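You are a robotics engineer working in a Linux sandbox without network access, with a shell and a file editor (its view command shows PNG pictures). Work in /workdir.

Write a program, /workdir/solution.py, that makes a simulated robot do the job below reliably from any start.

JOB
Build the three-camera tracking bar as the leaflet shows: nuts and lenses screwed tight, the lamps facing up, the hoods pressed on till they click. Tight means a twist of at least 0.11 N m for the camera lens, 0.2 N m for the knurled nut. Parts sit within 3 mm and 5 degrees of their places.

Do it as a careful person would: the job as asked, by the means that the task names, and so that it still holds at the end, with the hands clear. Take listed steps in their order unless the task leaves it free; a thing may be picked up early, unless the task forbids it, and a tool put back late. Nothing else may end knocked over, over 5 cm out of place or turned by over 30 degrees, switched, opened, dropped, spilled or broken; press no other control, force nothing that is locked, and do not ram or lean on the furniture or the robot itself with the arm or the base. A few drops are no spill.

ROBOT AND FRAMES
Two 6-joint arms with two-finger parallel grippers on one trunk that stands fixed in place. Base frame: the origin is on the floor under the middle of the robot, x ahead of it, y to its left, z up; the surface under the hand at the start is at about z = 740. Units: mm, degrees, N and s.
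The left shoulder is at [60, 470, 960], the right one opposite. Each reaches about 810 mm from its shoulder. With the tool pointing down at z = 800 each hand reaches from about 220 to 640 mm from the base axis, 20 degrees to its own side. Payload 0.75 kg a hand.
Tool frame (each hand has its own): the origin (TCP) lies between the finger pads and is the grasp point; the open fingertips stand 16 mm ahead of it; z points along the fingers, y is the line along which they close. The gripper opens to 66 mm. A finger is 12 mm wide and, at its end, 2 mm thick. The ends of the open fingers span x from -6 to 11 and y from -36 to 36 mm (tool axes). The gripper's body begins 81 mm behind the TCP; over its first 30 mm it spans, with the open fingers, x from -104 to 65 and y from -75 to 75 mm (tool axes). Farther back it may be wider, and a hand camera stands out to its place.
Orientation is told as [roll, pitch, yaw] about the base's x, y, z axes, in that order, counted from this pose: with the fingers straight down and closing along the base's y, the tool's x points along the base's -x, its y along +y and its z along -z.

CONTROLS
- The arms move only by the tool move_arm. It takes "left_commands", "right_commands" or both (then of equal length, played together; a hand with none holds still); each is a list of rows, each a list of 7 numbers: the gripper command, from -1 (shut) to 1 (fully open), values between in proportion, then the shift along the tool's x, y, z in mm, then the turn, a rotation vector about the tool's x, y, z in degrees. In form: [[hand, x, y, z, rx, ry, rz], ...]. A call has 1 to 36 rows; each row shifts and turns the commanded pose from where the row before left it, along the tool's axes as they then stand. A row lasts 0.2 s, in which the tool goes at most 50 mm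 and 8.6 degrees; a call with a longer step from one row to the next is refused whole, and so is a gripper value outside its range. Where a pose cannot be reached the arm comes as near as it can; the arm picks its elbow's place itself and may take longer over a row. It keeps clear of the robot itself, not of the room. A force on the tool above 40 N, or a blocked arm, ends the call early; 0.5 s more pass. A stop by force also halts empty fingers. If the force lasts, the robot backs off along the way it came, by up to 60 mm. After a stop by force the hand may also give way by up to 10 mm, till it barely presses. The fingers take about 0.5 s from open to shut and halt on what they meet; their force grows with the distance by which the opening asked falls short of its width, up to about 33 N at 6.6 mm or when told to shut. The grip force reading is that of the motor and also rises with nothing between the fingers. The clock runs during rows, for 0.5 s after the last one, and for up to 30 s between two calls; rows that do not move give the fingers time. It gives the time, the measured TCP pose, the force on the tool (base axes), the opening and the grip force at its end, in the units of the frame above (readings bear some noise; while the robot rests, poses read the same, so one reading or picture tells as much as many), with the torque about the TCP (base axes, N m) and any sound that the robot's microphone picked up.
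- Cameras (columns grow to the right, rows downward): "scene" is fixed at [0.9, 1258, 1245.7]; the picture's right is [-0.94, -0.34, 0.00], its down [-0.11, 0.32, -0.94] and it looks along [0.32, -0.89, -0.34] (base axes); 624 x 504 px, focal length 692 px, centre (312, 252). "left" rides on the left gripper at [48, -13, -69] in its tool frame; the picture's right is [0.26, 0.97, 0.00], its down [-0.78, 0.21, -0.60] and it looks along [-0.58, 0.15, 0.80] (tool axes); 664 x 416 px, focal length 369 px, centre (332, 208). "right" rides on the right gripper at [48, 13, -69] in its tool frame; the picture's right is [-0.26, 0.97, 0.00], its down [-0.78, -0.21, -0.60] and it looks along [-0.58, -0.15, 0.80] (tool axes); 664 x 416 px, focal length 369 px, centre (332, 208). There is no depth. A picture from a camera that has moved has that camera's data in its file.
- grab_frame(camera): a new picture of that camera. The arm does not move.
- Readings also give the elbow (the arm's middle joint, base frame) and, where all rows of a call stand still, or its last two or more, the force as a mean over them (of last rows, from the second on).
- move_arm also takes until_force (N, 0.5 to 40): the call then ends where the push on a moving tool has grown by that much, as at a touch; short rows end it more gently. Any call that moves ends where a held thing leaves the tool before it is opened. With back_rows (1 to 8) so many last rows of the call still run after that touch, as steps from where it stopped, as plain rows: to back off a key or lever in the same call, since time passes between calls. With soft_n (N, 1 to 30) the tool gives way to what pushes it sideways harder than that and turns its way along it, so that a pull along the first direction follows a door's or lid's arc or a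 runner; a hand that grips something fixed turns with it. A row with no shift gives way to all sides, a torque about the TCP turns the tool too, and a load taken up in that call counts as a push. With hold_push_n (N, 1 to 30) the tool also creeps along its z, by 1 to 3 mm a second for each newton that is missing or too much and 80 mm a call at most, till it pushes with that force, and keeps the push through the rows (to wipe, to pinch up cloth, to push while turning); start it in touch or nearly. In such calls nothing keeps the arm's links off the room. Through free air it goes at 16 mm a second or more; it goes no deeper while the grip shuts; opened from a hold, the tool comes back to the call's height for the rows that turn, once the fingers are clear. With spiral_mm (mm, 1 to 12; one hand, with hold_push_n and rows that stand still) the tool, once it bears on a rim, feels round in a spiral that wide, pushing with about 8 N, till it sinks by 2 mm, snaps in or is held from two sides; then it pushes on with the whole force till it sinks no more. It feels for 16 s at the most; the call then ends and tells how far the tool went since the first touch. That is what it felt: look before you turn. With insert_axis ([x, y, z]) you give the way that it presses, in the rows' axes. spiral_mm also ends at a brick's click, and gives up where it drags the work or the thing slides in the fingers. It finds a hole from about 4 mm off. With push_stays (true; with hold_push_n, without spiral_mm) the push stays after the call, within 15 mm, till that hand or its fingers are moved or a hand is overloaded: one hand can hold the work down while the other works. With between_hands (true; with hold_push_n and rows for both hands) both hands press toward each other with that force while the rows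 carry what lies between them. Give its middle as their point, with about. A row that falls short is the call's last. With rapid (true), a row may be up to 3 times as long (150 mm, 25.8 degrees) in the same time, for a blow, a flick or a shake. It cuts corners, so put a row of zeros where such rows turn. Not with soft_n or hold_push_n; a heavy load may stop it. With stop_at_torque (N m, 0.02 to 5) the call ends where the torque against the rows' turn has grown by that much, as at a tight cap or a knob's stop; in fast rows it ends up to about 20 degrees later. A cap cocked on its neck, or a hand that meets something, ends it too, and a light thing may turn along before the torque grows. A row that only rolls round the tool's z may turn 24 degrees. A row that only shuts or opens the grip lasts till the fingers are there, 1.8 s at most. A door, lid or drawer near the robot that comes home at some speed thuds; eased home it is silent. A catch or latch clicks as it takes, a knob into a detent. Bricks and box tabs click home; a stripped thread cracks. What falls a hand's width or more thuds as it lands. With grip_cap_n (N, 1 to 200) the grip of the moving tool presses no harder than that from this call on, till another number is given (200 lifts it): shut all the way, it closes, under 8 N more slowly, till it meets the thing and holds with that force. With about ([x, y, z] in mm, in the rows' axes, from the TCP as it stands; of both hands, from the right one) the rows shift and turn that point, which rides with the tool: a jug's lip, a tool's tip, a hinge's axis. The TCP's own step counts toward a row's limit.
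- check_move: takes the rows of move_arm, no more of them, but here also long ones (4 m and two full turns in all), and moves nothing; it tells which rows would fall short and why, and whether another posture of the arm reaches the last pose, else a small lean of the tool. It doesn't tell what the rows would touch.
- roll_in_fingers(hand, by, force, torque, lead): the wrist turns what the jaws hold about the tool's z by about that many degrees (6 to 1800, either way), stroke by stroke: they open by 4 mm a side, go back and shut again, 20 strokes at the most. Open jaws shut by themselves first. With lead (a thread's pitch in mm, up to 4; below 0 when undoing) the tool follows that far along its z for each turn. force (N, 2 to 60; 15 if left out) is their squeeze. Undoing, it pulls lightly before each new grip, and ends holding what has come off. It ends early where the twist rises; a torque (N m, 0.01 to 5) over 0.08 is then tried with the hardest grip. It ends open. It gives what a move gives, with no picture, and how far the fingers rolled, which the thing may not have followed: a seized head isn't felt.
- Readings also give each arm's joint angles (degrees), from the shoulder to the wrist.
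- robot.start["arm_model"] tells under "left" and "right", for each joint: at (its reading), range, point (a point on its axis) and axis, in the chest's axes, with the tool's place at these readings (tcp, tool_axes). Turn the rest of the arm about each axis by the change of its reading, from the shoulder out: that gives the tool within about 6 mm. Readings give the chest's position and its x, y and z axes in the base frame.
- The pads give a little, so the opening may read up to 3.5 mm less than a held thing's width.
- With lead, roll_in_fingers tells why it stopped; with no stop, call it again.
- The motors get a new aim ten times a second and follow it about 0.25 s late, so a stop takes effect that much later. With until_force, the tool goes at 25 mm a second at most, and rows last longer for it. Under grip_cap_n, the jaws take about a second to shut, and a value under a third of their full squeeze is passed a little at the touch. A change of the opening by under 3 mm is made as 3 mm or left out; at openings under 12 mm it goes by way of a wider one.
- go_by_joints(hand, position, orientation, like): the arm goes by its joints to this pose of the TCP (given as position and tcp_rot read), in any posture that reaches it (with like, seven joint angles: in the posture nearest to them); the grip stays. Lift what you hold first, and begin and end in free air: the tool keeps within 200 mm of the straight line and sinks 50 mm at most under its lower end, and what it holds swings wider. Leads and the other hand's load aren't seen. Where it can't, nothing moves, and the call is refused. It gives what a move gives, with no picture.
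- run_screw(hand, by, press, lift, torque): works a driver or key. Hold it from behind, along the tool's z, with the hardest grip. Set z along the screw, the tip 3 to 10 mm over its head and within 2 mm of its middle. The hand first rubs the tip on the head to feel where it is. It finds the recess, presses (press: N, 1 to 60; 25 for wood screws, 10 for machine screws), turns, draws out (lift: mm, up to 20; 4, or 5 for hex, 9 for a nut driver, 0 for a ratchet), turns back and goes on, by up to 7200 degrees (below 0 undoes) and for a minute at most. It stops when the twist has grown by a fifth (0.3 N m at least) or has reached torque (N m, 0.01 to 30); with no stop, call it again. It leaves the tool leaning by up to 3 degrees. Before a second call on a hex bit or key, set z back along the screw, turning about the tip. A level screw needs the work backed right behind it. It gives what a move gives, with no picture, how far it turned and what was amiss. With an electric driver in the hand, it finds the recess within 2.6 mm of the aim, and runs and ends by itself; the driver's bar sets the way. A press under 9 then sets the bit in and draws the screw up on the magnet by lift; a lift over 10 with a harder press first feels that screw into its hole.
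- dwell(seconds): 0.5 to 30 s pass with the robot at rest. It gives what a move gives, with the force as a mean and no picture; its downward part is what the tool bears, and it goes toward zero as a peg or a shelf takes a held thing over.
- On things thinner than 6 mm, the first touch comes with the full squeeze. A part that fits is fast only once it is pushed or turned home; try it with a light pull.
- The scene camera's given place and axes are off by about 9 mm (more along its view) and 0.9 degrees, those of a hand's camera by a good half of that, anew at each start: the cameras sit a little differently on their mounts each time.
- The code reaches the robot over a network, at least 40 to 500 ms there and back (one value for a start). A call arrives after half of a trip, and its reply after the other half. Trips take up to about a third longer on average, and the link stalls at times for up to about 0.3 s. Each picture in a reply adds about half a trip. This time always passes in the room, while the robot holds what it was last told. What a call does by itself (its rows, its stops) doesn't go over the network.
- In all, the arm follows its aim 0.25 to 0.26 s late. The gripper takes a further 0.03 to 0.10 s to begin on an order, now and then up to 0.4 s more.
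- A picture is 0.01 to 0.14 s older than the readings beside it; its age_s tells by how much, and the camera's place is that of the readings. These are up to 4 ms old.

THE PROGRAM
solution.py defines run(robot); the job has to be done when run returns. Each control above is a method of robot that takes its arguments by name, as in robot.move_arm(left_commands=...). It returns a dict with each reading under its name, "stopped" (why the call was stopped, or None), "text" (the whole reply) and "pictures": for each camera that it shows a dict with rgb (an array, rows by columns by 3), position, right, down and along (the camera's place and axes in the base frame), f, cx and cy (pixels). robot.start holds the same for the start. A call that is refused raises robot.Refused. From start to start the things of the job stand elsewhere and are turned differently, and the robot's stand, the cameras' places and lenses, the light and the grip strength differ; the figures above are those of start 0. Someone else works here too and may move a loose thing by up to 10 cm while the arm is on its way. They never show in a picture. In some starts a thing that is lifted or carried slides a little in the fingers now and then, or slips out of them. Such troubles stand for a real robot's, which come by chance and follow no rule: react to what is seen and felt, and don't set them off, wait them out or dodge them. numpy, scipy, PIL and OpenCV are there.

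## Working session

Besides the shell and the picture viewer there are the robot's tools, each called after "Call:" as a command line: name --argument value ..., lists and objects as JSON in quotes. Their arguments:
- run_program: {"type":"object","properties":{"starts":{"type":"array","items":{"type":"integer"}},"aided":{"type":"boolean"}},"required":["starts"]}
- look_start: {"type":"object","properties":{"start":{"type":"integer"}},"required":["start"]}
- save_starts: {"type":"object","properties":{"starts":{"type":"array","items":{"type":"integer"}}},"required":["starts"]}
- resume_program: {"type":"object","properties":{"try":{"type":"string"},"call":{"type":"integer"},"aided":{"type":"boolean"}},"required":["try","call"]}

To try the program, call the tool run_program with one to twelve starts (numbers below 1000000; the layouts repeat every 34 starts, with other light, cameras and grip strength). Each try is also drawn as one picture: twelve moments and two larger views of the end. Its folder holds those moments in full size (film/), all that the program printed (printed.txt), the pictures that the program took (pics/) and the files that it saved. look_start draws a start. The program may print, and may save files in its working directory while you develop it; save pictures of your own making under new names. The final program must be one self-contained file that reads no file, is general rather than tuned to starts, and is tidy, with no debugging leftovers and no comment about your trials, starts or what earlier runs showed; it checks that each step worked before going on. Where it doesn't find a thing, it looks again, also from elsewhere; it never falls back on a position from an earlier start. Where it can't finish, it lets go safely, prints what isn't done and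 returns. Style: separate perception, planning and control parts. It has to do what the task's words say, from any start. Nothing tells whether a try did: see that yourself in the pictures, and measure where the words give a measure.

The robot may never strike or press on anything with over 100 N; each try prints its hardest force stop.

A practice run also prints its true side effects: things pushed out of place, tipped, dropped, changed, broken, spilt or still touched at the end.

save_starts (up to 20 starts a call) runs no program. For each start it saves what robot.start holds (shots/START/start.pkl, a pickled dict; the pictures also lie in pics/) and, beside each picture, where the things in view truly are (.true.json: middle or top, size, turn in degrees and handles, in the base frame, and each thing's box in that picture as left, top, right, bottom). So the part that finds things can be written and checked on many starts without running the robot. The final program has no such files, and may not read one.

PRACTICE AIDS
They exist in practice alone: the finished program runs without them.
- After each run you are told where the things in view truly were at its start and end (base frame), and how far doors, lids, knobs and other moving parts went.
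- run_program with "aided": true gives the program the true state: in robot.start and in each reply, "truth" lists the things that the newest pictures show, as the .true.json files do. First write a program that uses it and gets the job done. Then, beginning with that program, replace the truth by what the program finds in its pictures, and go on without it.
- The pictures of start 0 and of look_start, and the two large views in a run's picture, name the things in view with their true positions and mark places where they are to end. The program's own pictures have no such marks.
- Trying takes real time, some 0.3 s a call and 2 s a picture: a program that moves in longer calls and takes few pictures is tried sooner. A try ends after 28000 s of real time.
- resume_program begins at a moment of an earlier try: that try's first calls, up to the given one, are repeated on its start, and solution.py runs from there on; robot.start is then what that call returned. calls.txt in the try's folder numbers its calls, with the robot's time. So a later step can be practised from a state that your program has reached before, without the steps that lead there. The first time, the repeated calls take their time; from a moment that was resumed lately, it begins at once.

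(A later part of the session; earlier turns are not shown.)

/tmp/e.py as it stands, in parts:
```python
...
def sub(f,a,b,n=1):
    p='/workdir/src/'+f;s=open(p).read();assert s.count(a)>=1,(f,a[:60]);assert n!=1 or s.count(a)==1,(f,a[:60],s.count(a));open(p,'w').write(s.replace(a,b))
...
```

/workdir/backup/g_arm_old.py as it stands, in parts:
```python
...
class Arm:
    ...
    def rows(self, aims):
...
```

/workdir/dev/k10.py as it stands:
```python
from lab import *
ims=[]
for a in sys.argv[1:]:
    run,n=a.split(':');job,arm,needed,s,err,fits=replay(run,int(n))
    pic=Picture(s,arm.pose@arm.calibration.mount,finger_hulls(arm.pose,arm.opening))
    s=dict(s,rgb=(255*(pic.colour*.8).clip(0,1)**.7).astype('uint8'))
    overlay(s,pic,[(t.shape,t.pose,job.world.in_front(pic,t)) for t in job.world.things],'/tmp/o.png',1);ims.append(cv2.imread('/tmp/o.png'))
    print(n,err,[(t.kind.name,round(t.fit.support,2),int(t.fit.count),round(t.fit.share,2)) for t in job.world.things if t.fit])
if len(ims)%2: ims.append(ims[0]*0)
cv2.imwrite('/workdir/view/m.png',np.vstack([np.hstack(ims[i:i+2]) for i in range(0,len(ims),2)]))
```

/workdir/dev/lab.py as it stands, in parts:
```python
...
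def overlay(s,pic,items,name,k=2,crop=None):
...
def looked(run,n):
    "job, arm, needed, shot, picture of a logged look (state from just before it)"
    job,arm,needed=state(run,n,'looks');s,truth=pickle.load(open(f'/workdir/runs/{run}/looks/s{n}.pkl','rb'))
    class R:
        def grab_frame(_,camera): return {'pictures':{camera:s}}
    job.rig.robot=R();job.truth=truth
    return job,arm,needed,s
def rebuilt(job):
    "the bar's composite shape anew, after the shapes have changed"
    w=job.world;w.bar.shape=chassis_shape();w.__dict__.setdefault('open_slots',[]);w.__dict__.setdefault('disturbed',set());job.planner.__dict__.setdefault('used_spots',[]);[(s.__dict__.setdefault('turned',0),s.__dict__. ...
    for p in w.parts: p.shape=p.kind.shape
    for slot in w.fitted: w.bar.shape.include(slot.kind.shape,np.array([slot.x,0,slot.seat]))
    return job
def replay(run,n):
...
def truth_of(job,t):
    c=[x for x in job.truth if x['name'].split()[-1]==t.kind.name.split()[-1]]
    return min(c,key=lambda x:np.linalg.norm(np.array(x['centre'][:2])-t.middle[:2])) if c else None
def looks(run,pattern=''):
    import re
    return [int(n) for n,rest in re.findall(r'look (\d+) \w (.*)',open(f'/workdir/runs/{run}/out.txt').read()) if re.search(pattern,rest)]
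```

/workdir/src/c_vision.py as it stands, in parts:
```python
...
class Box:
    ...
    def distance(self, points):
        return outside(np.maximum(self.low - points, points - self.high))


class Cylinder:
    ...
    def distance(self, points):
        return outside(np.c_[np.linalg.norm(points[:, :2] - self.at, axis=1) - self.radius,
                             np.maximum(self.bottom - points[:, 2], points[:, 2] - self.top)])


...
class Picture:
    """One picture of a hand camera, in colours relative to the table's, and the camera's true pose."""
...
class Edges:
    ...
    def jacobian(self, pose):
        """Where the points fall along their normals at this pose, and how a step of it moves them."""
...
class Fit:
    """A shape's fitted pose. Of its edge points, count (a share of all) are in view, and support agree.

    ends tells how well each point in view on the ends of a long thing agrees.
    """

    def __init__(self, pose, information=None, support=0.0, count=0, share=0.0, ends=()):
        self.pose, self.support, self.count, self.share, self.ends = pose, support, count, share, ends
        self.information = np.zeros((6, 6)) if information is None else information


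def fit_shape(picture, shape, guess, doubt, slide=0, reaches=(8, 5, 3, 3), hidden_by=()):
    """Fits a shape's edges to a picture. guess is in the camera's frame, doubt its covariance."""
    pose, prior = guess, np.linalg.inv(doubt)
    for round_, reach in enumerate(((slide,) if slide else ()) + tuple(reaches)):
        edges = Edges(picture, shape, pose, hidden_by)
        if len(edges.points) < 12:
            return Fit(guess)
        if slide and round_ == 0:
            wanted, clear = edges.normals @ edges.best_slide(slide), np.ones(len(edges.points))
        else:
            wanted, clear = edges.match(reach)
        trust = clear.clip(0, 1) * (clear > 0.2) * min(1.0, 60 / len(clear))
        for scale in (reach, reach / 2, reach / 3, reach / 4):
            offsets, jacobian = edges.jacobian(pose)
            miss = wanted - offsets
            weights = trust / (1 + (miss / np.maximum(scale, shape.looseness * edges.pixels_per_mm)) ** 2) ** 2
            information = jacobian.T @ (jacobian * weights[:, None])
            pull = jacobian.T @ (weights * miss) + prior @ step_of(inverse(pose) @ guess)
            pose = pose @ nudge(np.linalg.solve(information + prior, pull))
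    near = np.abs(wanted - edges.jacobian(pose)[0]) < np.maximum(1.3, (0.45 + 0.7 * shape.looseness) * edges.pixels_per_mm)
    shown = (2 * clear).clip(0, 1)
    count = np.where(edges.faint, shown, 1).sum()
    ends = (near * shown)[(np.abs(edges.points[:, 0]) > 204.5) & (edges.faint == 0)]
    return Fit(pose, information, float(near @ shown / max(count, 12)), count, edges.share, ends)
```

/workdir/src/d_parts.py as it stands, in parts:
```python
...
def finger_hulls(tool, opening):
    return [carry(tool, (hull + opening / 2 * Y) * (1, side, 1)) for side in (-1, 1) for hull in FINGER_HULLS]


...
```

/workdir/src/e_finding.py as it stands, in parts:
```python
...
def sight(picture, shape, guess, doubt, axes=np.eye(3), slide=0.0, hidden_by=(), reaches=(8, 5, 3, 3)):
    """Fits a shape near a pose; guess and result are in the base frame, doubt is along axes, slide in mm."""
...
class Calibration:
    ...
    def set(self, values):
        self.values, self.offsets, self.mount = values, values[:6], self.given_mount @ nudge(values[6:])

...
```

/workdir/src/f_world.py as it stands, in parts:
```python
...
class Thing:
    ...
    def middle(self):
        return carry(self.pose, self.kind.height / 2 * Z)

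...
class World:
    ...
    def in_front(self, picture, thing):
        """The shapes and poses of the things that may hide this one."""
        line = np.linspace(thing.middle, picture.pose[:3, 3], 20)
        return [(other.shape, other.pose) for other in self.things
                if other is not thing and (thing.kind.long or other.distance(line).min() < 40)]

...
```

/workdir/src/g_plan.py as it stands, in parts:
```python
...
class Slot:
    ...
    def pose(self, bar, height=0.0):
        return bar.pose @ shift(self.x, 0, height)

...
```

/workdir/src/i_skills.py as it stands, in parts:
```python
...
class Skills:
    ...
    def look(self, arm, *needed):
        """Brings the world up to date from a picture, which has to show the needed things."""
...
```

View /workdir/runs/035_start74/film.png

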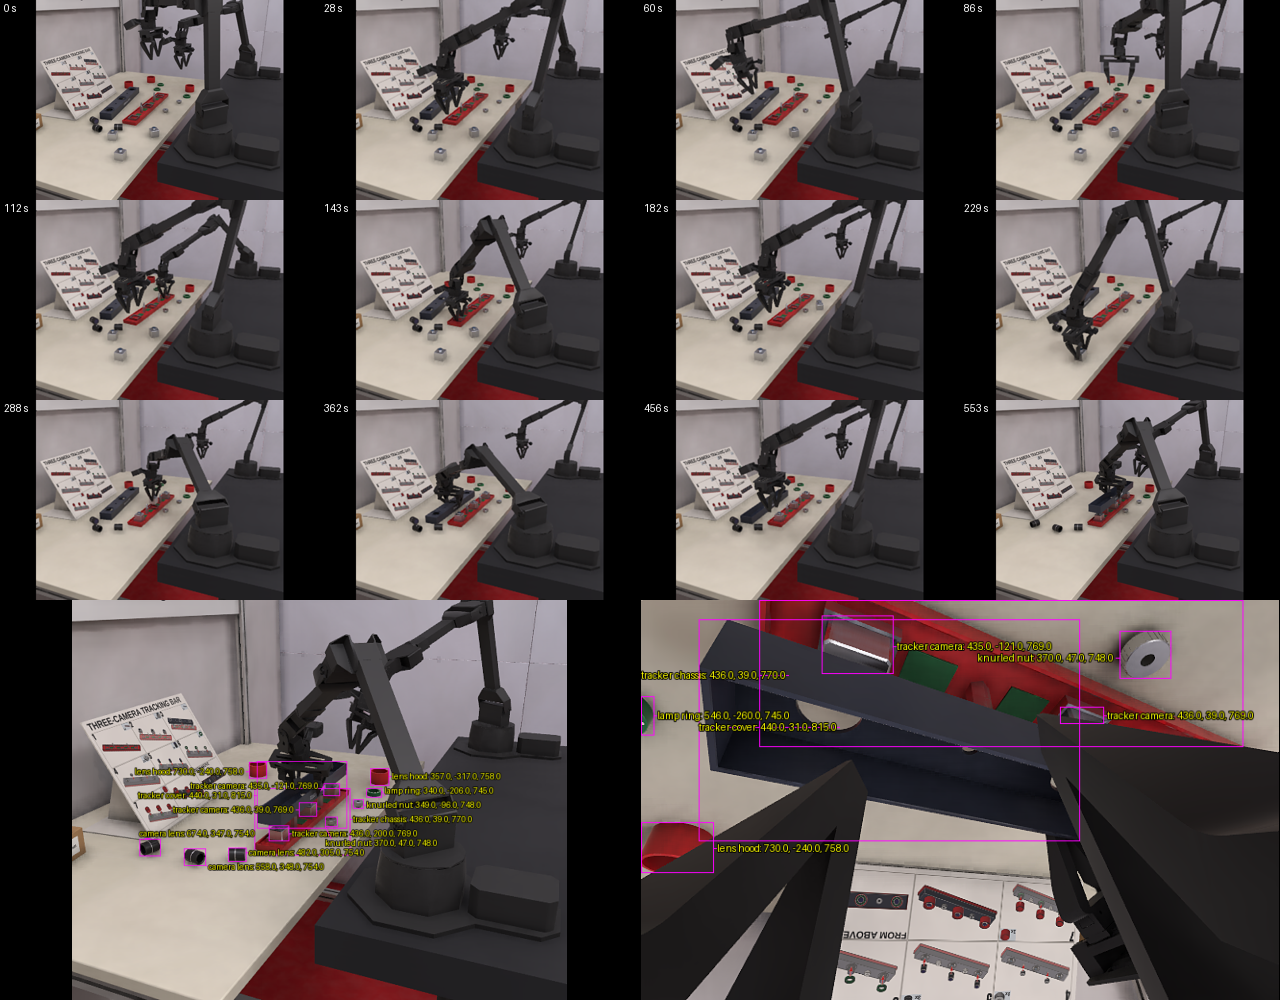

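```bash
cd /workdir && awk '/step nut/{f=1} f' runs/035_start67/out.txt | cut -c1-230 | head -120
```

```text
== call 241 t 490 real 845 step nut x2 missing []
  MOVE right nut [ 317.3 -227.2  748.1] lean 20 twist 0 yaw 15 -> ('slot', 80.0) [436.7  40.3 798.3] yaw 45
    look 244 r nut s0.97 [ 320.  -229.9  748.3] y7.4 t0.1 |T [323.0, -225.0, 748.0] y-169.0 t0
      settle 2 calls [ 0.1  0.2 -0.8]
      sink True [-189.3  118.4   25.6] [-189.7  117.8   22. ] F [-1.5 -0.5  1.8]
    taken open 25.7 off [ 0.7 -0.6  1.4] F [-2.  -2.5  3. ]
    look 252 r chassis s0.93 [436.9 -38.  746.3] y90.0 t0.5 |T [440.0, -35.0, 770.0] y-90.0 t0 ; nut s0.98 [440.3  39.3 824.2] y37.6 t0.9 |T [443.0, 44.0, 824.0] y-139.0 t1
         rel [77.1 -4.  77.5] tilt 0.8 yaw 0.00 T [79. -3.] 76.0 held [ 6.5  0.  20.3] open 25.7
      settle 4 calls [ 0.1 -0.4 -0.3]
    look 257 r chassis s0.98 [438.1 -34.7 745.8] y90.0 t0.8 |T [440.0, -35.0, 770.0] y-90.0 t0 ; nut s0.98 [437.3  42.2 814. ] y37.5 t0.9 |T [440.0, 47.0, 814.0] y-139.0 t1
         rel [76.3  0.  68.4] tilt 0.2 yaw 0.00 T [82.  0.] 66.0 held [ 6.4 -0.  20.3] open 25.7
      settle 4 calls [ 0.4  0.1 -0.6]
    look 262 r chassis s0.98 [437.9 -35.  745.9] y90.0 t0.8 |T [440.0, -35.0, 770.0] y-90.0 t0 ; nut s0.98 [438.5  46.7 812.2] y37.8 t1.3 |T [441.0, 51.0, 812.0] y-139.0 t1
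         rel [81.1 -1.4 66.5] tilt 0.4 yaw 0.00 T [86. -1.] 64.0 held [ 6.4 -0.1 20.4] open 25.7
      sink False [81.1 -1.4 66.5] [78.5  1.5 61.9] [79.3  0.8 61.8] [79.5  0.7 61.8] [80.6 -0.1 61.5] F [-2.7 -5.7  7.5]
      wiggle 1.5 -> [80.9 -0.1 61.2] F [-0.7 -0.2  7. ]
      sink False [80.9 -0.1 61.2] [80.7 -0.1 61.1] [80.9 -0.1 61.4] [81.  -0.1 61.3] F [ -8.9 -12.3   5.9]
      wiggle 2.5 -> [80.5  0.4 60.8] F [5.8 9.1 9.3]
      sink False [80.5  0.4 60.8] [80.9 -0.  61. ] [81.  -0.1 60.9] [81.1 -0.3 60.9] F [ -8.2 -13.1   4. ]
    look 275 r chassis s1.00 [438.  -39.6 745.3] y90.3 t1.1 |T [440.0, -35.0, 770.0] y-90.0 t0 ; nut s0.85 [437.6  47.1 807.5] y37.2 t7.8 |T [440.0, 52.0, 807.0] y-141.0 t7
         rel [86.4 -0.4 60.6] tilt 8.8 yaw -0.00 T [87.  -0.4] 57.0 held [ 7.3 -0.  19.3] open 25.7
    look 278 r chassis s0.95 [437.8 -36.4 745.9] y90.0 t0.8 |T [440.0, -35.0, 770.0] y-90.0 t0 ; nut s0.93 [438.2  47.7 822.3] y36.8 t8.1 |T [440.0, 52.0, 822.0] y-141.0 t8
         rel [82.6 -0.9 76.5] tilt 8.0 yaw 0.00 T [87.  -0.1] 72.0 held [ 6.9 -0.1 19.9] open 25.7
      settle 2 calls [-0.6  0.4 -1. ]
    look 281 r chassis s0.98 [438.1 -34.9 746.1] y89.9 t0.8 |T [440.0, -35.0, 770.0] y-90.0 t0 ; nut s0.92 [436.6  44.9 812.8] y37.8 t1.0 |T [439.0, 50.0, 813.0] y-140.0 t1
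         rel [79.2  1.  66.9] tilt 0.3 yaw -0.00 T [85.   1.2] 65.0 held [ 7.2 -0.1 19.5] open 25.7
      sink False [79.2  1.  66.9] [79.3 -0.6 67. ] [78.6  0.  64.6] F [2.4 2.4 1.9]
      wiggle 1.5 -> [77.2  1.5 61.6] F [0.1 0.1 4.3]
      sink False [77.2  1.5 61.6] [79.  -0.3 61.5] [79.4 -0.7 61.5] F [1.1 0.7 5.3]
      wiggle 2.5 -> [79.1  1.1 61.2] F [0.1 0.2 4.5]
      sink False [79.1  1.1 61.2] [79.6  0.5 61.2] F [-1.8 -0.4  6.2]
    look 289 r chassis s0.98 [438.1 -39.6 745.5] y90.3 t0.8 |T [440.0, -35.0, 770.0] y-90.0 t0 ; nut s0.93 [438.2  45.9 807. ] y37.4 t1.2 |T [440.0, 50.0, 808.0] y-141.0 t1
         rel [85.9 -1.  60. ] tilt 2.0 yaw -0.00 T [85.  -0.4] 59.0 held [ 6.9 -0.1 20.1] open 25.7
    look 292 r chassis s0.88 [436.8 -40.2 746.6] y90.1 t0.4 |T [440.0, -35.0, 770.0] y-90.0 t0 ; nut s0.97 [439.4  46.  822.4] y37.1 t0.8 |T [441.0, 50.0, 823.0] y-142.0 t1
         rel [86.4 -2.5 74.8] tilt 1.1 yaw -0.00 T [85.  -1.2] 75.0 held [ 6.7 -0.2 20.4] open 25.7
      settle 3 calls [-0.2 -0.   0.2]
    look 296 r chassis s0.93 [438.1 -35.1 746. ] y89.8 t0.7 |T [440.0, -35.0, 770.0] y-90.0 t0 ; nut s0.97 [437.   39.5 815.5] y37.7 t0.4 |T [439.0, 44.0, 816.0] y-141.0 t0
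         rel [74.1  0.7 69.6] tilt 1.1 yaw -0.00 T [79.   1.2] 68.0 held [ 7.  -0.1 20. ] open 25.7
      settle 2 calls [ 0.1 -0.6  1.1]
    look 299 r chassis s0.94 [437.6 -35.6 746.1] y89.8 t0.7 |T [440.0, -35.0, 770.0] y-90.0 t0 ; nut s1.00 [438.2  45.3 814.6] y38.0 t0.8 |T [440.0, 50.0, 815.0] y-141.0 t1
         rel [80.4 -0.9 68.6] tilt 0.1 yaw -0.00 T [85.   0.3] 67.0 held [ 7.  -0.1 20. ] open 25.7
      sink False [80.4 -0.9 68.6] [78.7 -0.5 64.8] [80.1 -1.1 62.6] [80.4 -1.6 60.8] [81.  -1.7 60.7] [81.7 -1.9 60.7] [81.8 -2.  60.6] F [1.7 2.  7.6]
      wiggle 1.5 -> [81.  -1.5 60.4] F [-0.5 -0.9  7.7]
      sink False [81.  -1.5 60.4] [81.  -1.6 60.4] [81.1 -1.6 60.4] F [-6.3 -8.6  9.1]
      wiggle 2.5 -> [81.4 -1.2 60.1] F [-1.9 -2.4  7.6]
      sink False [81.4 -1.2 60.1] [81.5 -1.2 60.2] [81.6 -1.4 60. ] [81.8 -1.6 60.1] F [ -6.4 -10.3   7.5]
    look 313 r chassis s0.98 [438. -35. 746.] y89.8 t0.8 |T [440.0, -35.0, 770.0] y-90.0 t0 ; nut s0.98 [439.2  47.1 806.8] y37.1 t5.2 |T [441.0, 51.0, 807.0] y-143.0 t5
         rel [81.  -1.1 61.1] tilt 5.0 yaw -0.00 T [86.  -0.8] 58.0 held [ 7.5 -0.2 19.4] open 25.6
    look 316 r chassis s0.95 [438.1 -35.3 746.2] y89.9 t0.8 |T [440.0, -35.0, 770.0] y-90.0 t0 ; nut s1.00 [442.5  45.5 812.5] y35.8 t5.2 |T [443.0, 50.0, 813.0] y-145.0 t6
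         rel [79.7 -4.6 66.3] tilt 5.1 yaw -0.00 T [85.  -2.8] 63.0 held [ 6.9 -0.3 20.2] open 25.6
      settle 5 calls [-0.6  0.   1.2]
    look 322 r chassis s0.93 [438.6 -34.8 745.6] y89.9 t0.7 |T [440.0, -35.0, 770.0] y-90.0 t0 ; nut s1.00 [437.4  45.7 814.6] y37.8 t0.7 |T [438.0, 50.0, 816.0] y-143.0 t1
         rel [80.   0.7 69.1] tilt 0.3 yaw -0.00 T [85.   2.2] 68.0 held [ 6.9 -0.3 20.3] open 25.6
      sink False [80.   0.7 69.1] [79.6  1.1 69. ] [79.1  1.6 66.8] [78.7  2.2 64.4] F [0.6 1.4 2.6]
      wiggle 1.5 -> [77.1  3.3 60.9] F [-1.   0.1  2.8]
      sink False [77.1  3.3 60.9] [78.1  2.  60.7] F [-1.9 -4.   5.7]
      wiggle 2.5 -> [78.5  2.  60.7] F [2.2 5.1 4.2]
      sink False [78.5  2.  60.7] [78.5  2.  60.6] F [-2.7 -3.1  6.6]
    look 330 r chassis s0.96 [438.7 -39.5 745.3] y90.3 t0.6 |T [440.0, -35.0, 770.0] y-90.0 t0 ; nut s0.98 [436.7  44.4 806.4] y37.7 t0.6 |T [437.0, 48.0, 808.0] y-143.0 t1
         rel [84.4  1.2 59.9] tilt 0.7 yaw 0.00 T [83.   2.6] 60.0 held [ 7.1 -0.3 20.2] open 25.6
  SETBACK <run_path>.Setback: the nut does not go in
== call 333 t 645 real 1111 step nut x2 missing []
    look 335 r nut s1.00 [ 319.5 -226.5  778.7] y7.7 t9.6 |T [321.0, -222.0, 780.0] y-173.0 t11
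      press 3 [-188.5  119.8    1.5] -> [-188.5  120.     0.2] F [-0.7  1.2  2.4]
    look 341 r 
== call 341 t 662 real 1138 step nut x2 missing []
  MOVE right nut [ 317.6 -228.   748.4] lean 20 twist 0 yaw 75 -> ('slot', 80.0) [438.7  39.6 797.9] yaw 45
    look 343 r nut s0.87 [ 314.9 -226.6  749.9] y0.2 t4.6 |T [321.0, -224.0, 748.0] y-175.0 t0
      settle 1 calls [ 0.4  0.9 -0.9]
      sink True [-189.   121.    27.6] [-190.7  121.1   24.4] F [-1.  -0.5  2.9]
    taken open 25.9 off [ 1.2 -0.7  0.6] F [-2.2 -0.4  1.2]
    look 350 r chassis s0.96 [436.9 -38.1 746.2] y89.9 t0.6 |T [440.0, -35.0, 770.0] y-90.0 t0 ; nut s1.00 [438.2  40.5 820.8] y-22.4 t0.5 |T [441.0, 46.0, 821.0] y162.0 t0
         rel [78.4 -1.8 74.2] tilt 0.9 yaw 0.00 T [81.  -0.9] 73.0 held [ 5.8  0.1 22.4] open 25.9
      settle 2 calls [0.7 0.3 2.2]
    look 353 r chassis s0.93 [437.5 -39.7 745.9] y90.3 t0.6 |T [440.0, -35.0, 770.0] y-90.0 t0 ; nut s0.97 [437.5  42.3 816. ] y-22.3 t0.7 |T [440.0, 47.0, 816.0] y162.0 t1
         rel [82.6 -0.7 68.7] tilt 1.1 yaw 0.00 T [82.  -0.4] 68.0 held [ 6.   0.1 22.3] open 25.9
      settle 5 calls [-0.3  0.   1.6]
    look 359 r chassis s0.97 [438.  -34.7 745.6] y89.9 t0.9 |T [440.0, -35.0, 770.0] y-90.0 t0 ; nut s0.98 [437.1  40.1 816. ] y-22.1 t0.9 |T [440.0, 45.0, 816.0] y162.0 t1
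         rel [74.3  0.2 70.6] tilt 1.5 yaw -0.00 T [80.   0.1] 68.0 held [ 5.8  0.1 22.5] open 25.9
      settle 2 calls [-0.2 -0.2  1. ]
    look 362 r chassis s0.97 [437.8 -35.7 745.9] y89.9 t0.8 |T [440.0, -35.0, 770.0] y-90.0 t0 ; nut s0.98 [437.8  46.3 813.4] y-22.4 t1.0 |T [440.0, 51.0, 814.0] y162.0 t1
         rel [81.5 -0.7 67.7] tilt 0.2 yaw -0.00 T [86.   0.2] 65.0 held [ 5.7  0.  22.6] open 25.9
      settle 1 calls [-0.6  0.3  0.1]
      sink False [80.   0.5 67.1] [78.7  0.9 62.1] [79.4  0.4 61.7] [81.2 -0.7 61.7] [81.2 -0.7 61.7] F [ -7.1 -11.6   6.4]
      wiggle 1.5 -> [80.5  0.6 61.6] F [ 0.4 -0.4  7.8]
      sink False [80.5  0.6 61.6] [80.6  0.5 61.6] [80.5  0.7 61.8] [80.7  0.5 61.6] F [-3.1 -4.3  9.4]
      wiggle 2.5 -> [81.2  1.7 61.1] F [-6.4 -8.5  6.3]
      sink False [81.2  1.7 61.1] [81.8 -0.2 61.4] [81.3 -0.2 61.4] [82.  -0.7 61.2] F [1.7 2.8 7.1]
    look 376 r chassis s0.99 [438.1 -39.7 745.4] y90.3 t1.0 |T [440.0, -35.0, 770.0] y-90.0 t0 ; nut s0.89 [438.   47.6 807.5] y-22.2 t5.7 |T [440.0, 53.0, 808.0] y162.0 t6
         rel [87.3 -1.3 60.4] tilt 6.2 yaw 0.00 T [88.  -0.4] 58.0 held [ 6.   0.  22.3] open 25.9
    look 379 r chassis s0.92 [437.9 -36.3 745.8] y90.0 t0.7 |T [440.0, -35.0, 770.0] y-90.0 t0 ; nut s0.95 [439.6  49.1 822.8] y-22.7 t5.7 |T [442.0, 54.0, 823.0] y162.0 t6
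         rel [84.3 -2.9 76.9] tilt 5.2 yaw 0.00 T [89. -2.] 73.0 held [ 5.8  0.  22.6] open 25.9
      settle 2 calls [ 0.1 -0.3 -0.2]
    look 382 r chassis s0.98 [437.7 -35.2 746. ] y89.9 t0.8 |T [440.0, -35.0, 770.0] y-90.0 t0 ; nut s0.94 [437.2  43.9 813.2] y-22.2 t1.0 |T [440.0, 49.0, 813.0] y162.0 t1
         rel [78.6 -0.1 67.4] tilt 0.3 yaw -0.00 T [84.   0.2] 65.0 held [ 6.1  0.  22.2] open 25.9
      sink False [78.6 -0.1 67.4] [79.   1.1 64.5] [79.5  1.2 61.9] [81.   0.  61.5] F [3.6 5.6 7.5]
      wiggle 1.5 -> [80.   0.1 61.4] F [1.8 2.8 3.5]
      sink False [80.   0.1 61.4] F [1.8 2.8 3.5]
      wiggle 2.5 -> [79.4  0.9 61.5] F [-4.4 -4.2  2.4]
      sink False [79.4  0.9 61.5] F [-4.4 -4.2  2.4]
    look 388 r chassis s0.98 [438.2 -39.4 745.2] y90.3 t1.0 |T [440.0, -35.0, 770.0] y-90.0 t0 ; nut s0.88 [436.8  44.8 807.5] y-22.4 t1.4 |T [439.0, 50.0, 808.0] y161.0 t1
         rel [84.8  0.4 60.6] tilt 2.4 yaw -0.00 T [85.   0.5] 60.0 held [ 6.3 -0.  22.2] open 25.7
    look 391 r chassis s0.92 [437.8 -35.2 745.6] y89.9 t0.8 |T [440.0, -35.0, 770.0] y-90.0 t0 ; nut s0.92 [437.   45.  819.4] y-22.5 t1.3 |T [439.0, 50.0, 820.0] y161.0 t1
         rel [79.4  0.3 73.9] tilt 1.4 yaw -0.00 T [85.   1.1] 71.0 held [ 6.3 -0.  22.2] open 25.7
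      settle 5 calls [0.2 0.5 1. ]
    look 397 r chassis s0.94 [438.3 -35.  745.9] y89.9 t0.8 |T [440.0, -35.0, 770.0] y-90.0 t0 ; nut s0.92 [438.3  46.6 813.6] y-22.5 t1.4 |T [440.0, 51.0, 814.0] y161.0 t1
         rel [81.1 -0.6 67.9] tilt 1.1 yaw 0.00 T [86.   0.2] 66.0 held [ 6.1 -0.1 22.5] open 25.7
      sink False [81.1 -0.6 67.9] [79.1  0.2 66.2] [78.8 -0.1 65.8] [77.   1.7 61.1] F [-5.2 -7.6  2.8]
      wiggle 1.5 -> [76.2  1.2 60.5] F [0.5 1.8 2.5]
      sink False [76.2  1.2 60.5] [76.5  0.2 60.1] F [-0.9 -0.3  6.1]
      wiggle 2.5 -> [74.9 -0.  57.1] F [-1.2 -1.5  0.5]
      sink True [74.9 -0.  57.1] F [-1.2 -1.5  0.5]
      sink False [74.9 -0.  57.1] [75.7 -0.3 54.9] F [1.2 0.7 2.6]
      wiggle 1.5 -> [75.4 -0.4 53.4] F [2.3 2.6 4. ]
      sink False [75.4 -0.4 53.4] [75.6 -0.4 53.2] F [-2.3 -2.8  6.3]
      wiggle 2.5 -> [75.4  0.1 51.2] F [5.8 8.2 3.2]
      sink True [75.4  0.1 51.2] F [5.8 8.2 3.2]
      press 4 [75.4  0.1 51.2] -> [75.2  0.1 51.2] F [3.  3.4 6.2]
    look 409 r chassis s0.94 [437.9 -35.8 745.6] y90.0 t0.6 |T [440.0, -35.0, 770.0] y-90.0 t0 ; nut s0.90 [438.3  40.8 798.3] y-22.3 t0.6 |T [440.0, 45.0, 799.0] y153.0 t0
         rel [76.7 -0.8 52.1] tilt 0.7 yaw 0.00 T [80.  0.] 51.0 held [ 5.6 -0.1 21.6] open 25.4
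```

```bash
cd /workdir/dev && python k10.py 035_start67:262 035_start67:275 035_start67:313 035_start67:409; awk '/look 409/{f=1} f' ../runs/035_start67/out.txt | cut -c1-200 | head -70
```

```text
262 None [('chassis', 0.98, 123, np.float64(0.19)), ('nut', 0.98, 62, np.float64(0.66))]
275 None [('chassis', 1.0, 107, np.float64(0.14)), ('nut', 0.85, 61, np.float64(0.66))]
313 None [('chassis', 0.98, 120, np.float64(0.18)), ('nut', 0.98, 60, np.float64(0.65))]
409 None [('chassis', 0.94, 123, np.float64(0.18)), ('nut', 0.9, 59, np.float64(0.63))]
    look 409 r chassis s0.94 [437.9 -35.8 745.6] y90.0 t0.6 |T [440.0, -35.0, 770.0] y-90.0 t0 ; nut s0.90 [438.3  40.8 798.3] y-22.3 t0.6 |T [440.0, 45.0, 799.0] y153.0 t0
         rel [76.7 -0.8 52.1] tilt 0.7 yaw 0.00 T [80.  0.] 51.0 held [ 5.6 -0.1 21.6] open 25.4
    look 412 r chassis s0.79 [433.2 -36.3 743.9] y91.3 t0.3 |T [435.0, -38.0, 770.0] y-88.0 t0 ; nut s0.92 [431.   37.4 799.1] y-21.8 t0.1 |T [433.0, 42.0, 799.0] y153.0 t0
         rel [73.9  0.4 54.5] tilt 0.4 yaw 0.00 T [80.   0.1] 51.0 held [ 5.8 -0.1 21.3] open 25.4
      settle 3 calls [0.6 0.  2. ]
    look 416 r chassis s0.88 [433.2 -30.9 758. ] y90.1 t1.1 |T [437.0, -30.0, 780.0] y-89.0 t3 ; nut s0.97 [432.   43.9 813.9] y-22.3 t2.5 |T [434.0, 49.0, 814.0] y152.0 t3
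         rel [75.9  0.4 54.3] tilt 1.4 yaw -0.00 T [79.   2.9] 65.0 held [ 6.   0.  21.4] open 25.4
      settle 5 calls [-2.7 -0.2 -2.3]
    look 422 r chassis s0.73 [436.2 -25.  753.3] y89.3 t0.4 |T [436.0, -24.0, 788.0] y-89.0 t6 ; nut s0.97 [429.6  47.9 824.1] y-22.2 t4.8 |T [432.0, 53.0, 824.0] y152.0 t6
         rel [73.6  7.3 70. ] tilt 4.7 yaw -0.00 T [76.9  4.9] 74.0 held [ 6.1  0.2 21.8] open 25.4
      settle 5 calls [-3.2  2.  -0.8]
    look 428 r chassis s0.78 [438.2 -18.4 753.5] y89.3 t0.1 |T [439.0, -15.0, 784.0] y-89.0 t5 ; nut s0.98 [434.4  57.1 819.9] y-22.0 t3.6 |T [437.0, 63.0, 819.0] y152.0 t4
         rel [76.   4.4 65.9] tilt 3.5 yaw -0.00 T [78.  3.] 70.0 held [ 5.7  0.4 22.6] open 25.4
  SETBACK <run_path>.Setback: the nut sits too askew in the fingers
== call 429 t 814 real 1441 step nut x2 missing []
      !! 430 [] stopped in row 7 (right hand): the force on the tool passed its limit at 40 N (the readings are from
  SETBACK <run_path>.Setback: stopped in row 7 (right hand): the force on the tool passed its limit at 40 N (the readings are from after the stop); the commanded pose is now the measured one
== call 431 t 818 real 1449 step nut x2 missing []
      !! 432 [] stopped in row 6 (right hand): the force on the tool passed its limit at 40 N (the readings are from
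  SETBACK <run_path>.Setback: stopped in row 6 (right hand): the force on the tool passed its limit at 40 N (the readings are from after the stop); the commanded pose is now the measured one
== call 433 t 822 real 1459 step nut x2 missing []
      !! 434 [] stopped in row 7 (right hand): the force on the tool passed its limit at 40 N (the readings are from
  SETBACK <run_path>.Setback: stopped in row 7 (right hand): the force on the tool passed its limit at 40 N (the readings are from after the stop); the commanded pose is now the measured one
== call 435 t 825 real 1466 step nut x2 missing []
    - gone chassis lost
    look 437 r nut(stale) s0.00 [ 312.4 -216.4  786.1] y8.5 t8.3 |T [316.0, -216.0, 798.0] y-179.0 t1
      !! 438 [] stopped in row 3 (right hand): the force on the tool passed its limit at 43 N (the readings are from
  SETBACK <run_path>.Setback: stopped in row 3 (right hand): the force on the tool passed its limit at 43 N (the readings are from after the stop); the commanded pose is now the measured one
== call 439 t 836 real 1495 step nut x2 missing ['chassis']
    look 442 l 
== call 442 t 845 real 1516 step nut x2 missing ['chassis']
    look 444 l 
== call 444 t 848 real 1524 step nut x2 missing ['chassis']
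    look 446 l 
== call 446 t 852 real 1536 step nut x2 missing ['chassis']
    - gone nut(stale) s0.00 [ 398.1 -321.2  748.5] y-1.4 t0.1 |T [387.0, -347.0, 748.0] y-136.0 t0
    + new nut s0.00 [ 377.8 -348.9  747.9] y0.9 t0.0 |T [387.0, -347.0, 748.0] y-136.0 t0
    look 448 l 
== call 448 t 857 real 1548 step nut x2 missing ['chassis']
    look 450 l 
== call 450 t 861 real 1556 step nut x2 missing ['chassis']
    - gone lens(stale) s0.00 [511.1 366.1 753. ] y-98.5 t90.2 |T [507.0, 370.0, 754.0] y-101.0 t90
    + new lens s0.00 [503.5 364.5 754.2] y-101.1 t90.0 |T [507.0, 370.0, 754.0] y-101.0 t90
    look 452 l 
== call 452 t 866 real 1568 step nut x2 missing ['chassis']
    look 454 l 
== call 454 t 870 real 1577 step nut x2 missing ['chassis']
    look 456 l 
== call 456 t 874 real 1584 step nut x2 missing ['chassis']
    look 458 l 
== call 458 t 878 real 1593 step nut x2 missing ['chassis']
    look 460 l 
== call 460 t 882 real 1601 step nut x2 missing ['chassis']
    look 462 l 
== call 462 t 884 real 1606 step nut x2 missing ['chassis']
    look 464 l 
== call 464 t 889 real 1615 step nut x2 missing ['chassis']
    look 466 l 
== call 466 t 892 real 1622 step nut x2 missing ['chassis']
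    look 468 l 
== call 468 t 898 real 1634 step nut x2 missing ['chassis']
    look 470 l 
== call 470 t 902 real 1643 step nut x2 missing ['chassis']
    look 472 l 
== call 472 t 907 real 1653 step nut x2 missing ['chassis']
    look 474 l 
== call 474 t 912 real 1663 step nut x2 missing ['chassis']
    look 476 l 
== call 476 t 916 real 1671 step nut x2 missing ['chassis']
    look 478 l 
```

View /workdir/view/m.png

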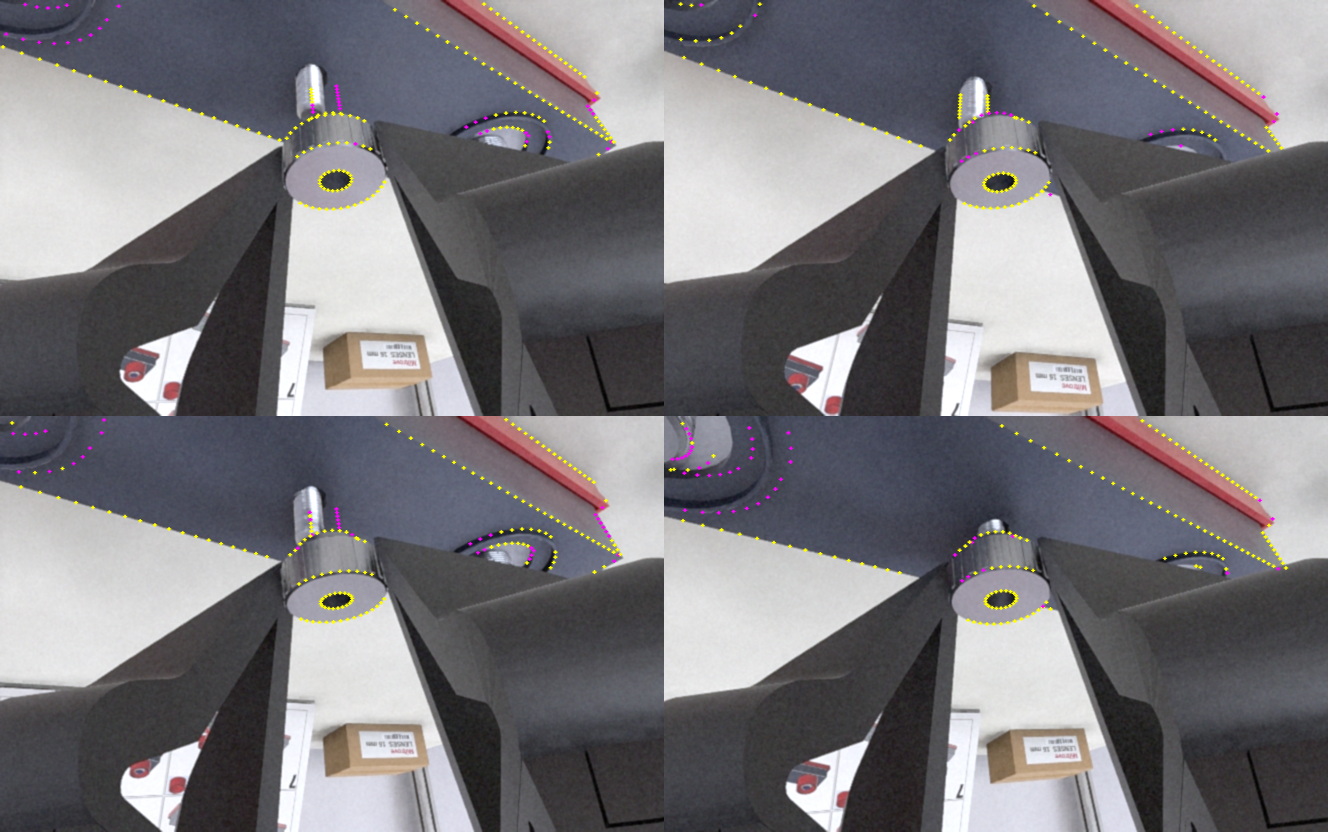

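```bash
cd /workdir/dev && cat > m2.py <<'E'
from lab import *
for a in sys.argv[1:]:
    run,n=a.split(':');j0,*_=looked(run,int(n));b0=j0.world.bar.pose.copy();job,arm,needed,s,err,fits=replay(run,int(n))
    print(n,'before',b0[:3,3])
    for f in fits:
        if np.linalg.norm(f.pose[:3,3]-b0[:3,3])<25: print('   ',f.pose[:3,3],f'sup {f.support:.3f} count {f.count:.0f} matched {f.support*f.count:.0f}',f.pose is job.world.bar.pose,np.round(f.ends,1).sum(),len(f.ends))
E
python m2.py 035_start67:{252,257,262,275,278,296,313,409}
```

```text
252 before [438.1 -40.7 739.3]
    [436.6 -40.1 739.1] sup 0.854 count 161 matched 137 False 16.0 18
    [436.6 -40.1 739.1] sup 0.854 count 161 matched 137 False 16.0 18
    [437.  -42.  738.9] sup 0.760 count 135 matched 103 False 4.5 18
    [436.9 -38.  738.8] sup 0.929 count 150 matched 140 True 17.0 18
257 before [436.9 -38.  738.8]
    [437.8 -39.5 738.4] sup 0.957 count 138 matched 132 False 13.0 15
    [437.8 -39.5 738.4] sup 0.957 count 138 matched 132 False 13.0 15
    [437.7 -39.5 738.5] sup 0.950 count 139 matched 132 False 13.0 15
    [438.2 -34.8 738.3] sup 0.977 count 133 matched 130 True 14.0 15
262 before [438.2 -34.8 738.3]
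    [438.  -35.1 738.4] sup 0.984 count 124 matched 122 True 14.0 15
    [437.5 -37.3 738.7] sup 1.000 count 119 matched 119 False 15.0 15
    [437.4 -39.5 738.6] sup 0.938 count 129 matched 121 False 13.0 15
    [437.3 -31.1 739.1] sup 0.901 count 109 matched 98 False 9.3 14
275 before [438.  -35.1 738.4]
    [437.6 -35.4 738.5] sup 0.980 count 99 matched 97 False 9.0 9
    [437.2 -37.8 738.8] sup 0.990 count 101 matched 100 False 8.0 9
    [438.1 -39.5 737.8] sup 1.000 count 107 matched 107 True 9.0 9
    [437.4 -29.  738.8] sup 0.950 count 97 matched 92 False 5.2 8
278 before [438.1 -39.5 737.8]
    [437.  -39.8 739. ] sup 0.851 count 134 matched 114 False 12.0 14
    [437.  -39.8 739. ] sup 0.851 count 134 matched 114 False 12.0 14
    [437.  -39.8 739.1] sup 0.851 count 134 matched 114 False 12.0 14
    [437.9 -36.5 738.4] sup 0.953 count 128 matched 122 True 14.0 16
296 before [436.8 -40.2 739.1]
    [438.1 -39.6 738.4] sup 0.853 count 156 matched 133 False 16.0 18
    [438.1 -39.6 738.4] sup 0.853 count 156 matched 133 False 16.0 18
    [437.9 -39.7 738.6] sup 0.852 count 155 matched 132 False 16.0 18
    [438.1 -35.1 738.5] sup 0.934 count 158 matched 148 True 18.0 18
313 before [437.7 -35.6 738.6]
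    [438.1 -35.  738.5] sup 0.980 count 121 matched 118 True 15.0 16
    [438.3 -39.2 737.9] sup 0.984 count 127 matched 125 False 13.0 15
    [438.3 -39.2 737.9] sup 0.984 count 127 matched 125 False 13.0 15
    [438.3 -30.9 738.4] sup 0.917 count 119 matched 109 False 14.0 15
409 before [438.4 -35.  738.4]
    [437.9 -35.3 738.2] sup 0.919 count 125 matched 115 False 11.0 11
    [438.  -35.8 738.1] sup 0.941 count 124 matched 116 True 11.6 12
    [437.7 -39.  738.4] sup 0.962 count 115 matched 111 False 11.0 11
    [440.1 -31.3 736.8] sup 0.868 count 138 matched 120 False 10.0 12
```

```bash
cd /workdir/dev && cat > m3.py <<'E'
"m3.py run:n i j -> overlays of the bar hypotheses i, j"
from lab import *
run,n=sys.argv[1].split(':');j0,*_=looked(run,int(n));b0=j0.world.bar.pose.copy();job,arm,needed,s,err,fits=replay(run,int(n))
fits=[f for f in fits if np.linalg.norm(f.pose[:3,3]-b0[:3,3])<25];ims=[]
pic=Picture(s,arm.pose@arm.calibration.mount,finger_hulls(arm.pose,arm.opening));s=dict(s,rgb=(255*(pic.colour*1.2).clip(0,1)**.7).astype('uint8'));bar=job.world.bar
for i in sys.argv[2:]:
    overlay(s,pic,[(bar.shape,fits[int(i)].pose,job.world.in_front(pic,bar))],'/tmp/o.png',2,(0,0,664,240));ims.append(cv2.imread('/tmp/o.png'))
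cv2.imwrite('/workdir/view/m.png',np.vstack(ims))
E
python m3.py 035_start67:296 0 3
```

```text
(no output)
```

View /workdir/view/m.png

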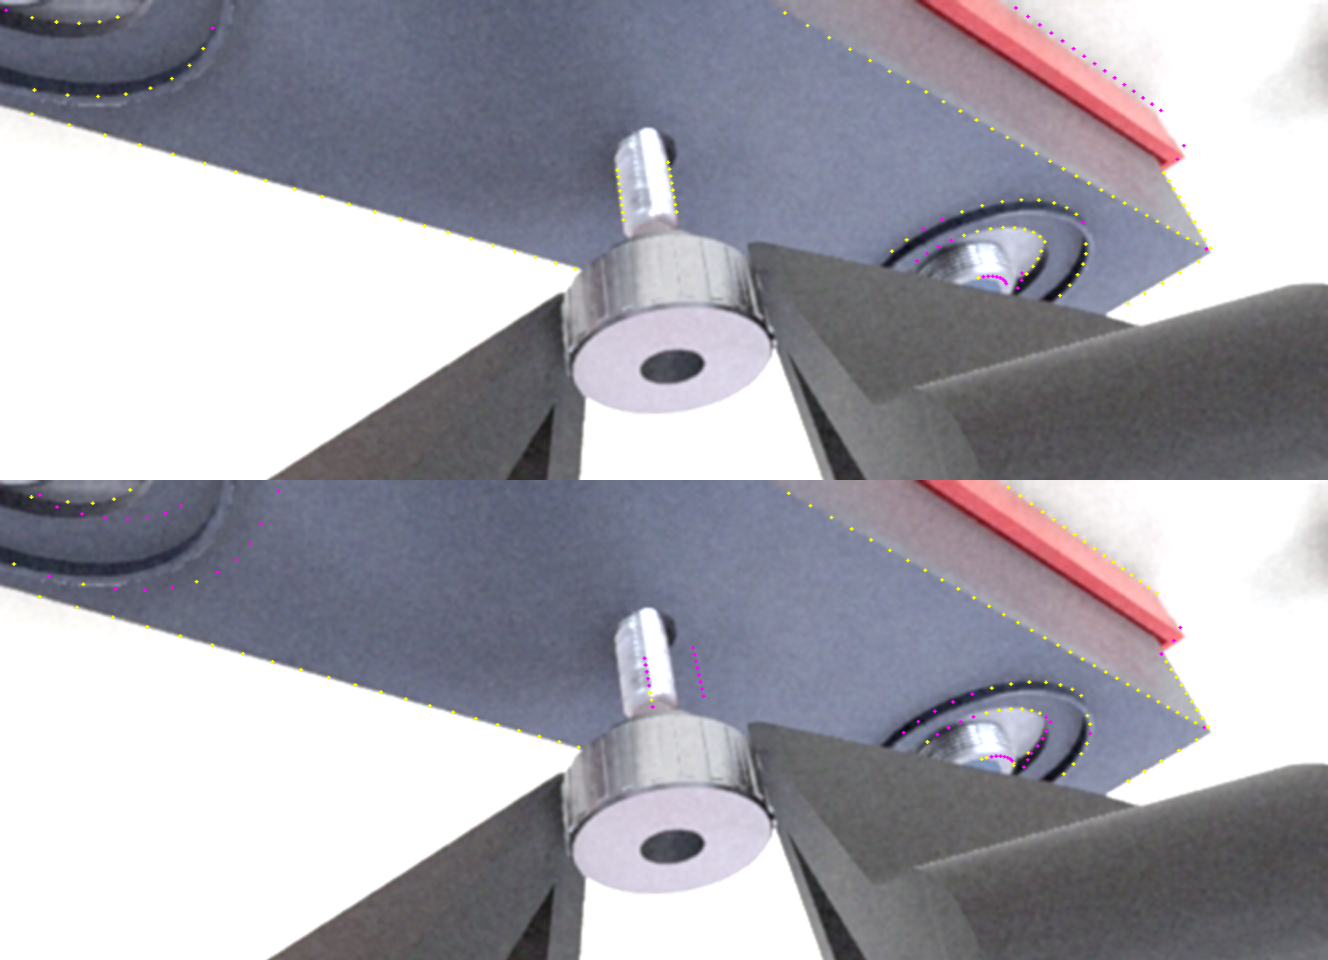

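```bash
cd /workdir/dev && cat > m4.py <<'E'
"bar-relative errors of the needed part: replay STEP-th looks; cached per hypothesis for tuning"
from lab import *
import re
out,step=sys.argv[1],int(sys.argv[2]);rows=[]
for run in sys.argv[3:]:
    for n in looks(run,'chassis.* ; ')[::step]:
        j0,*_=looked(run,n)
        if j0.world.bar.pose is None: continue
        job,arm,needed,s=looked(run,n);rebuilt(job);w=job.world;b0=w.bar.pose.copy();part=needed[-1]
        w.parts=[p for p in w.parts if p is part or w.bar.distance(p.middle[None])<60]
        import f_world,i_skills,e_finding
        fits=[]
        def spy(*a,**k):
            f=e_finding.sight(*a,**k);f.shape=a[1];fits.append(f);return f
        f_world.sight=i_skills.sight=spy;f_world.find_small=lambda *a:[];f_world.find_long=lambda *a:None;w.disturbed=set()
        try: job.skills.look(arm,*needed)
        except Setback: continue
        T=truth_of(job,part);B=truth_of(job,w.bar)
        if T is None or B is None or B['tilt']>1: continue
        hyp=[]
        for f in fits:
            if f.shape is w.bar.shape:
                d=(part.middle-f.pose[:3,3])-(np.array(T['centre'])-[*B['centre'][:2],740])
                hyp.append(dict(e=f.pose[:3,:3].T@d,support=f.support,count=f.count,lengthwise=getattr(f,'lengthwise',0),moved=np.linalg.norm(f.pose[:3,3]-b0[:3,3]),chosen=f.pose is w.bar.pose))
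        rows.append((run,n,part.kind.name,hyp))
pickle.dump(rows,open(out,'wb'));print(len(rows))
E
python - <<'E'
from e import *
sub('c_vision.py','''    ends tells how well each point in view on the ends of a long thing agrees.
    """

    def __init__(self, pose, information=None, support=0.0, count=0, share=0.0, ends=()):
        self.pose, self.support, self.count, self.share, self.ends = pose, support, count, share, ends
''','''    For a long thing, ends tells how well each point in view on its ends agrees, and lengthwise
    how much of what agrees would move in the picture if it slid along its length.
    """

    def __init__(self, pose, information=None, support=0.0, count=0, share=0.0, ends=(), lengthwise=0.0):
        self.pose, self.support, self.count, self.share = pose, support, count, share
        self.ends, self.lengthwise = ends, lengthwise
''')
sub('c_vision.py','''    return Fit(pose, information, float(near @ shown / max(count, 12)), count, edges.share, ends)''','''    return Fit(pose, information, float(near @ shown / max(count, 12)), count, edges.share, ends,
               near * shown @ np.abs(jacobian[:, 0]))''')
E
cat e.py; (timeout 570 python m4.py /tmp/h1.pkl 2 035_start{67,69,70,71,72,76} & timeout 570 python m4.py /tmp/h2.pkl 2 035_start{77,78,80,81,60} 034_start39; wait)
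```

```text
import re
def sub(f,a,b,n=1):
    p='/workdir/src/'+f;s=open(p).read();assert s.count(a)>=1,(f,a[:60]);assert n!=1 or s.count(a)==1,(f,a[:60],s.count(a));open(p,'w').write(s.replace(a,b))
def cut(f,start,end,new):
    p='/workdir/src/'+f;s=open(p).read();i=s.index(start);j=s.index(end,i) if end else len(s);open(p,'w').write(s[:i]+new+s[j:])
228
231
```

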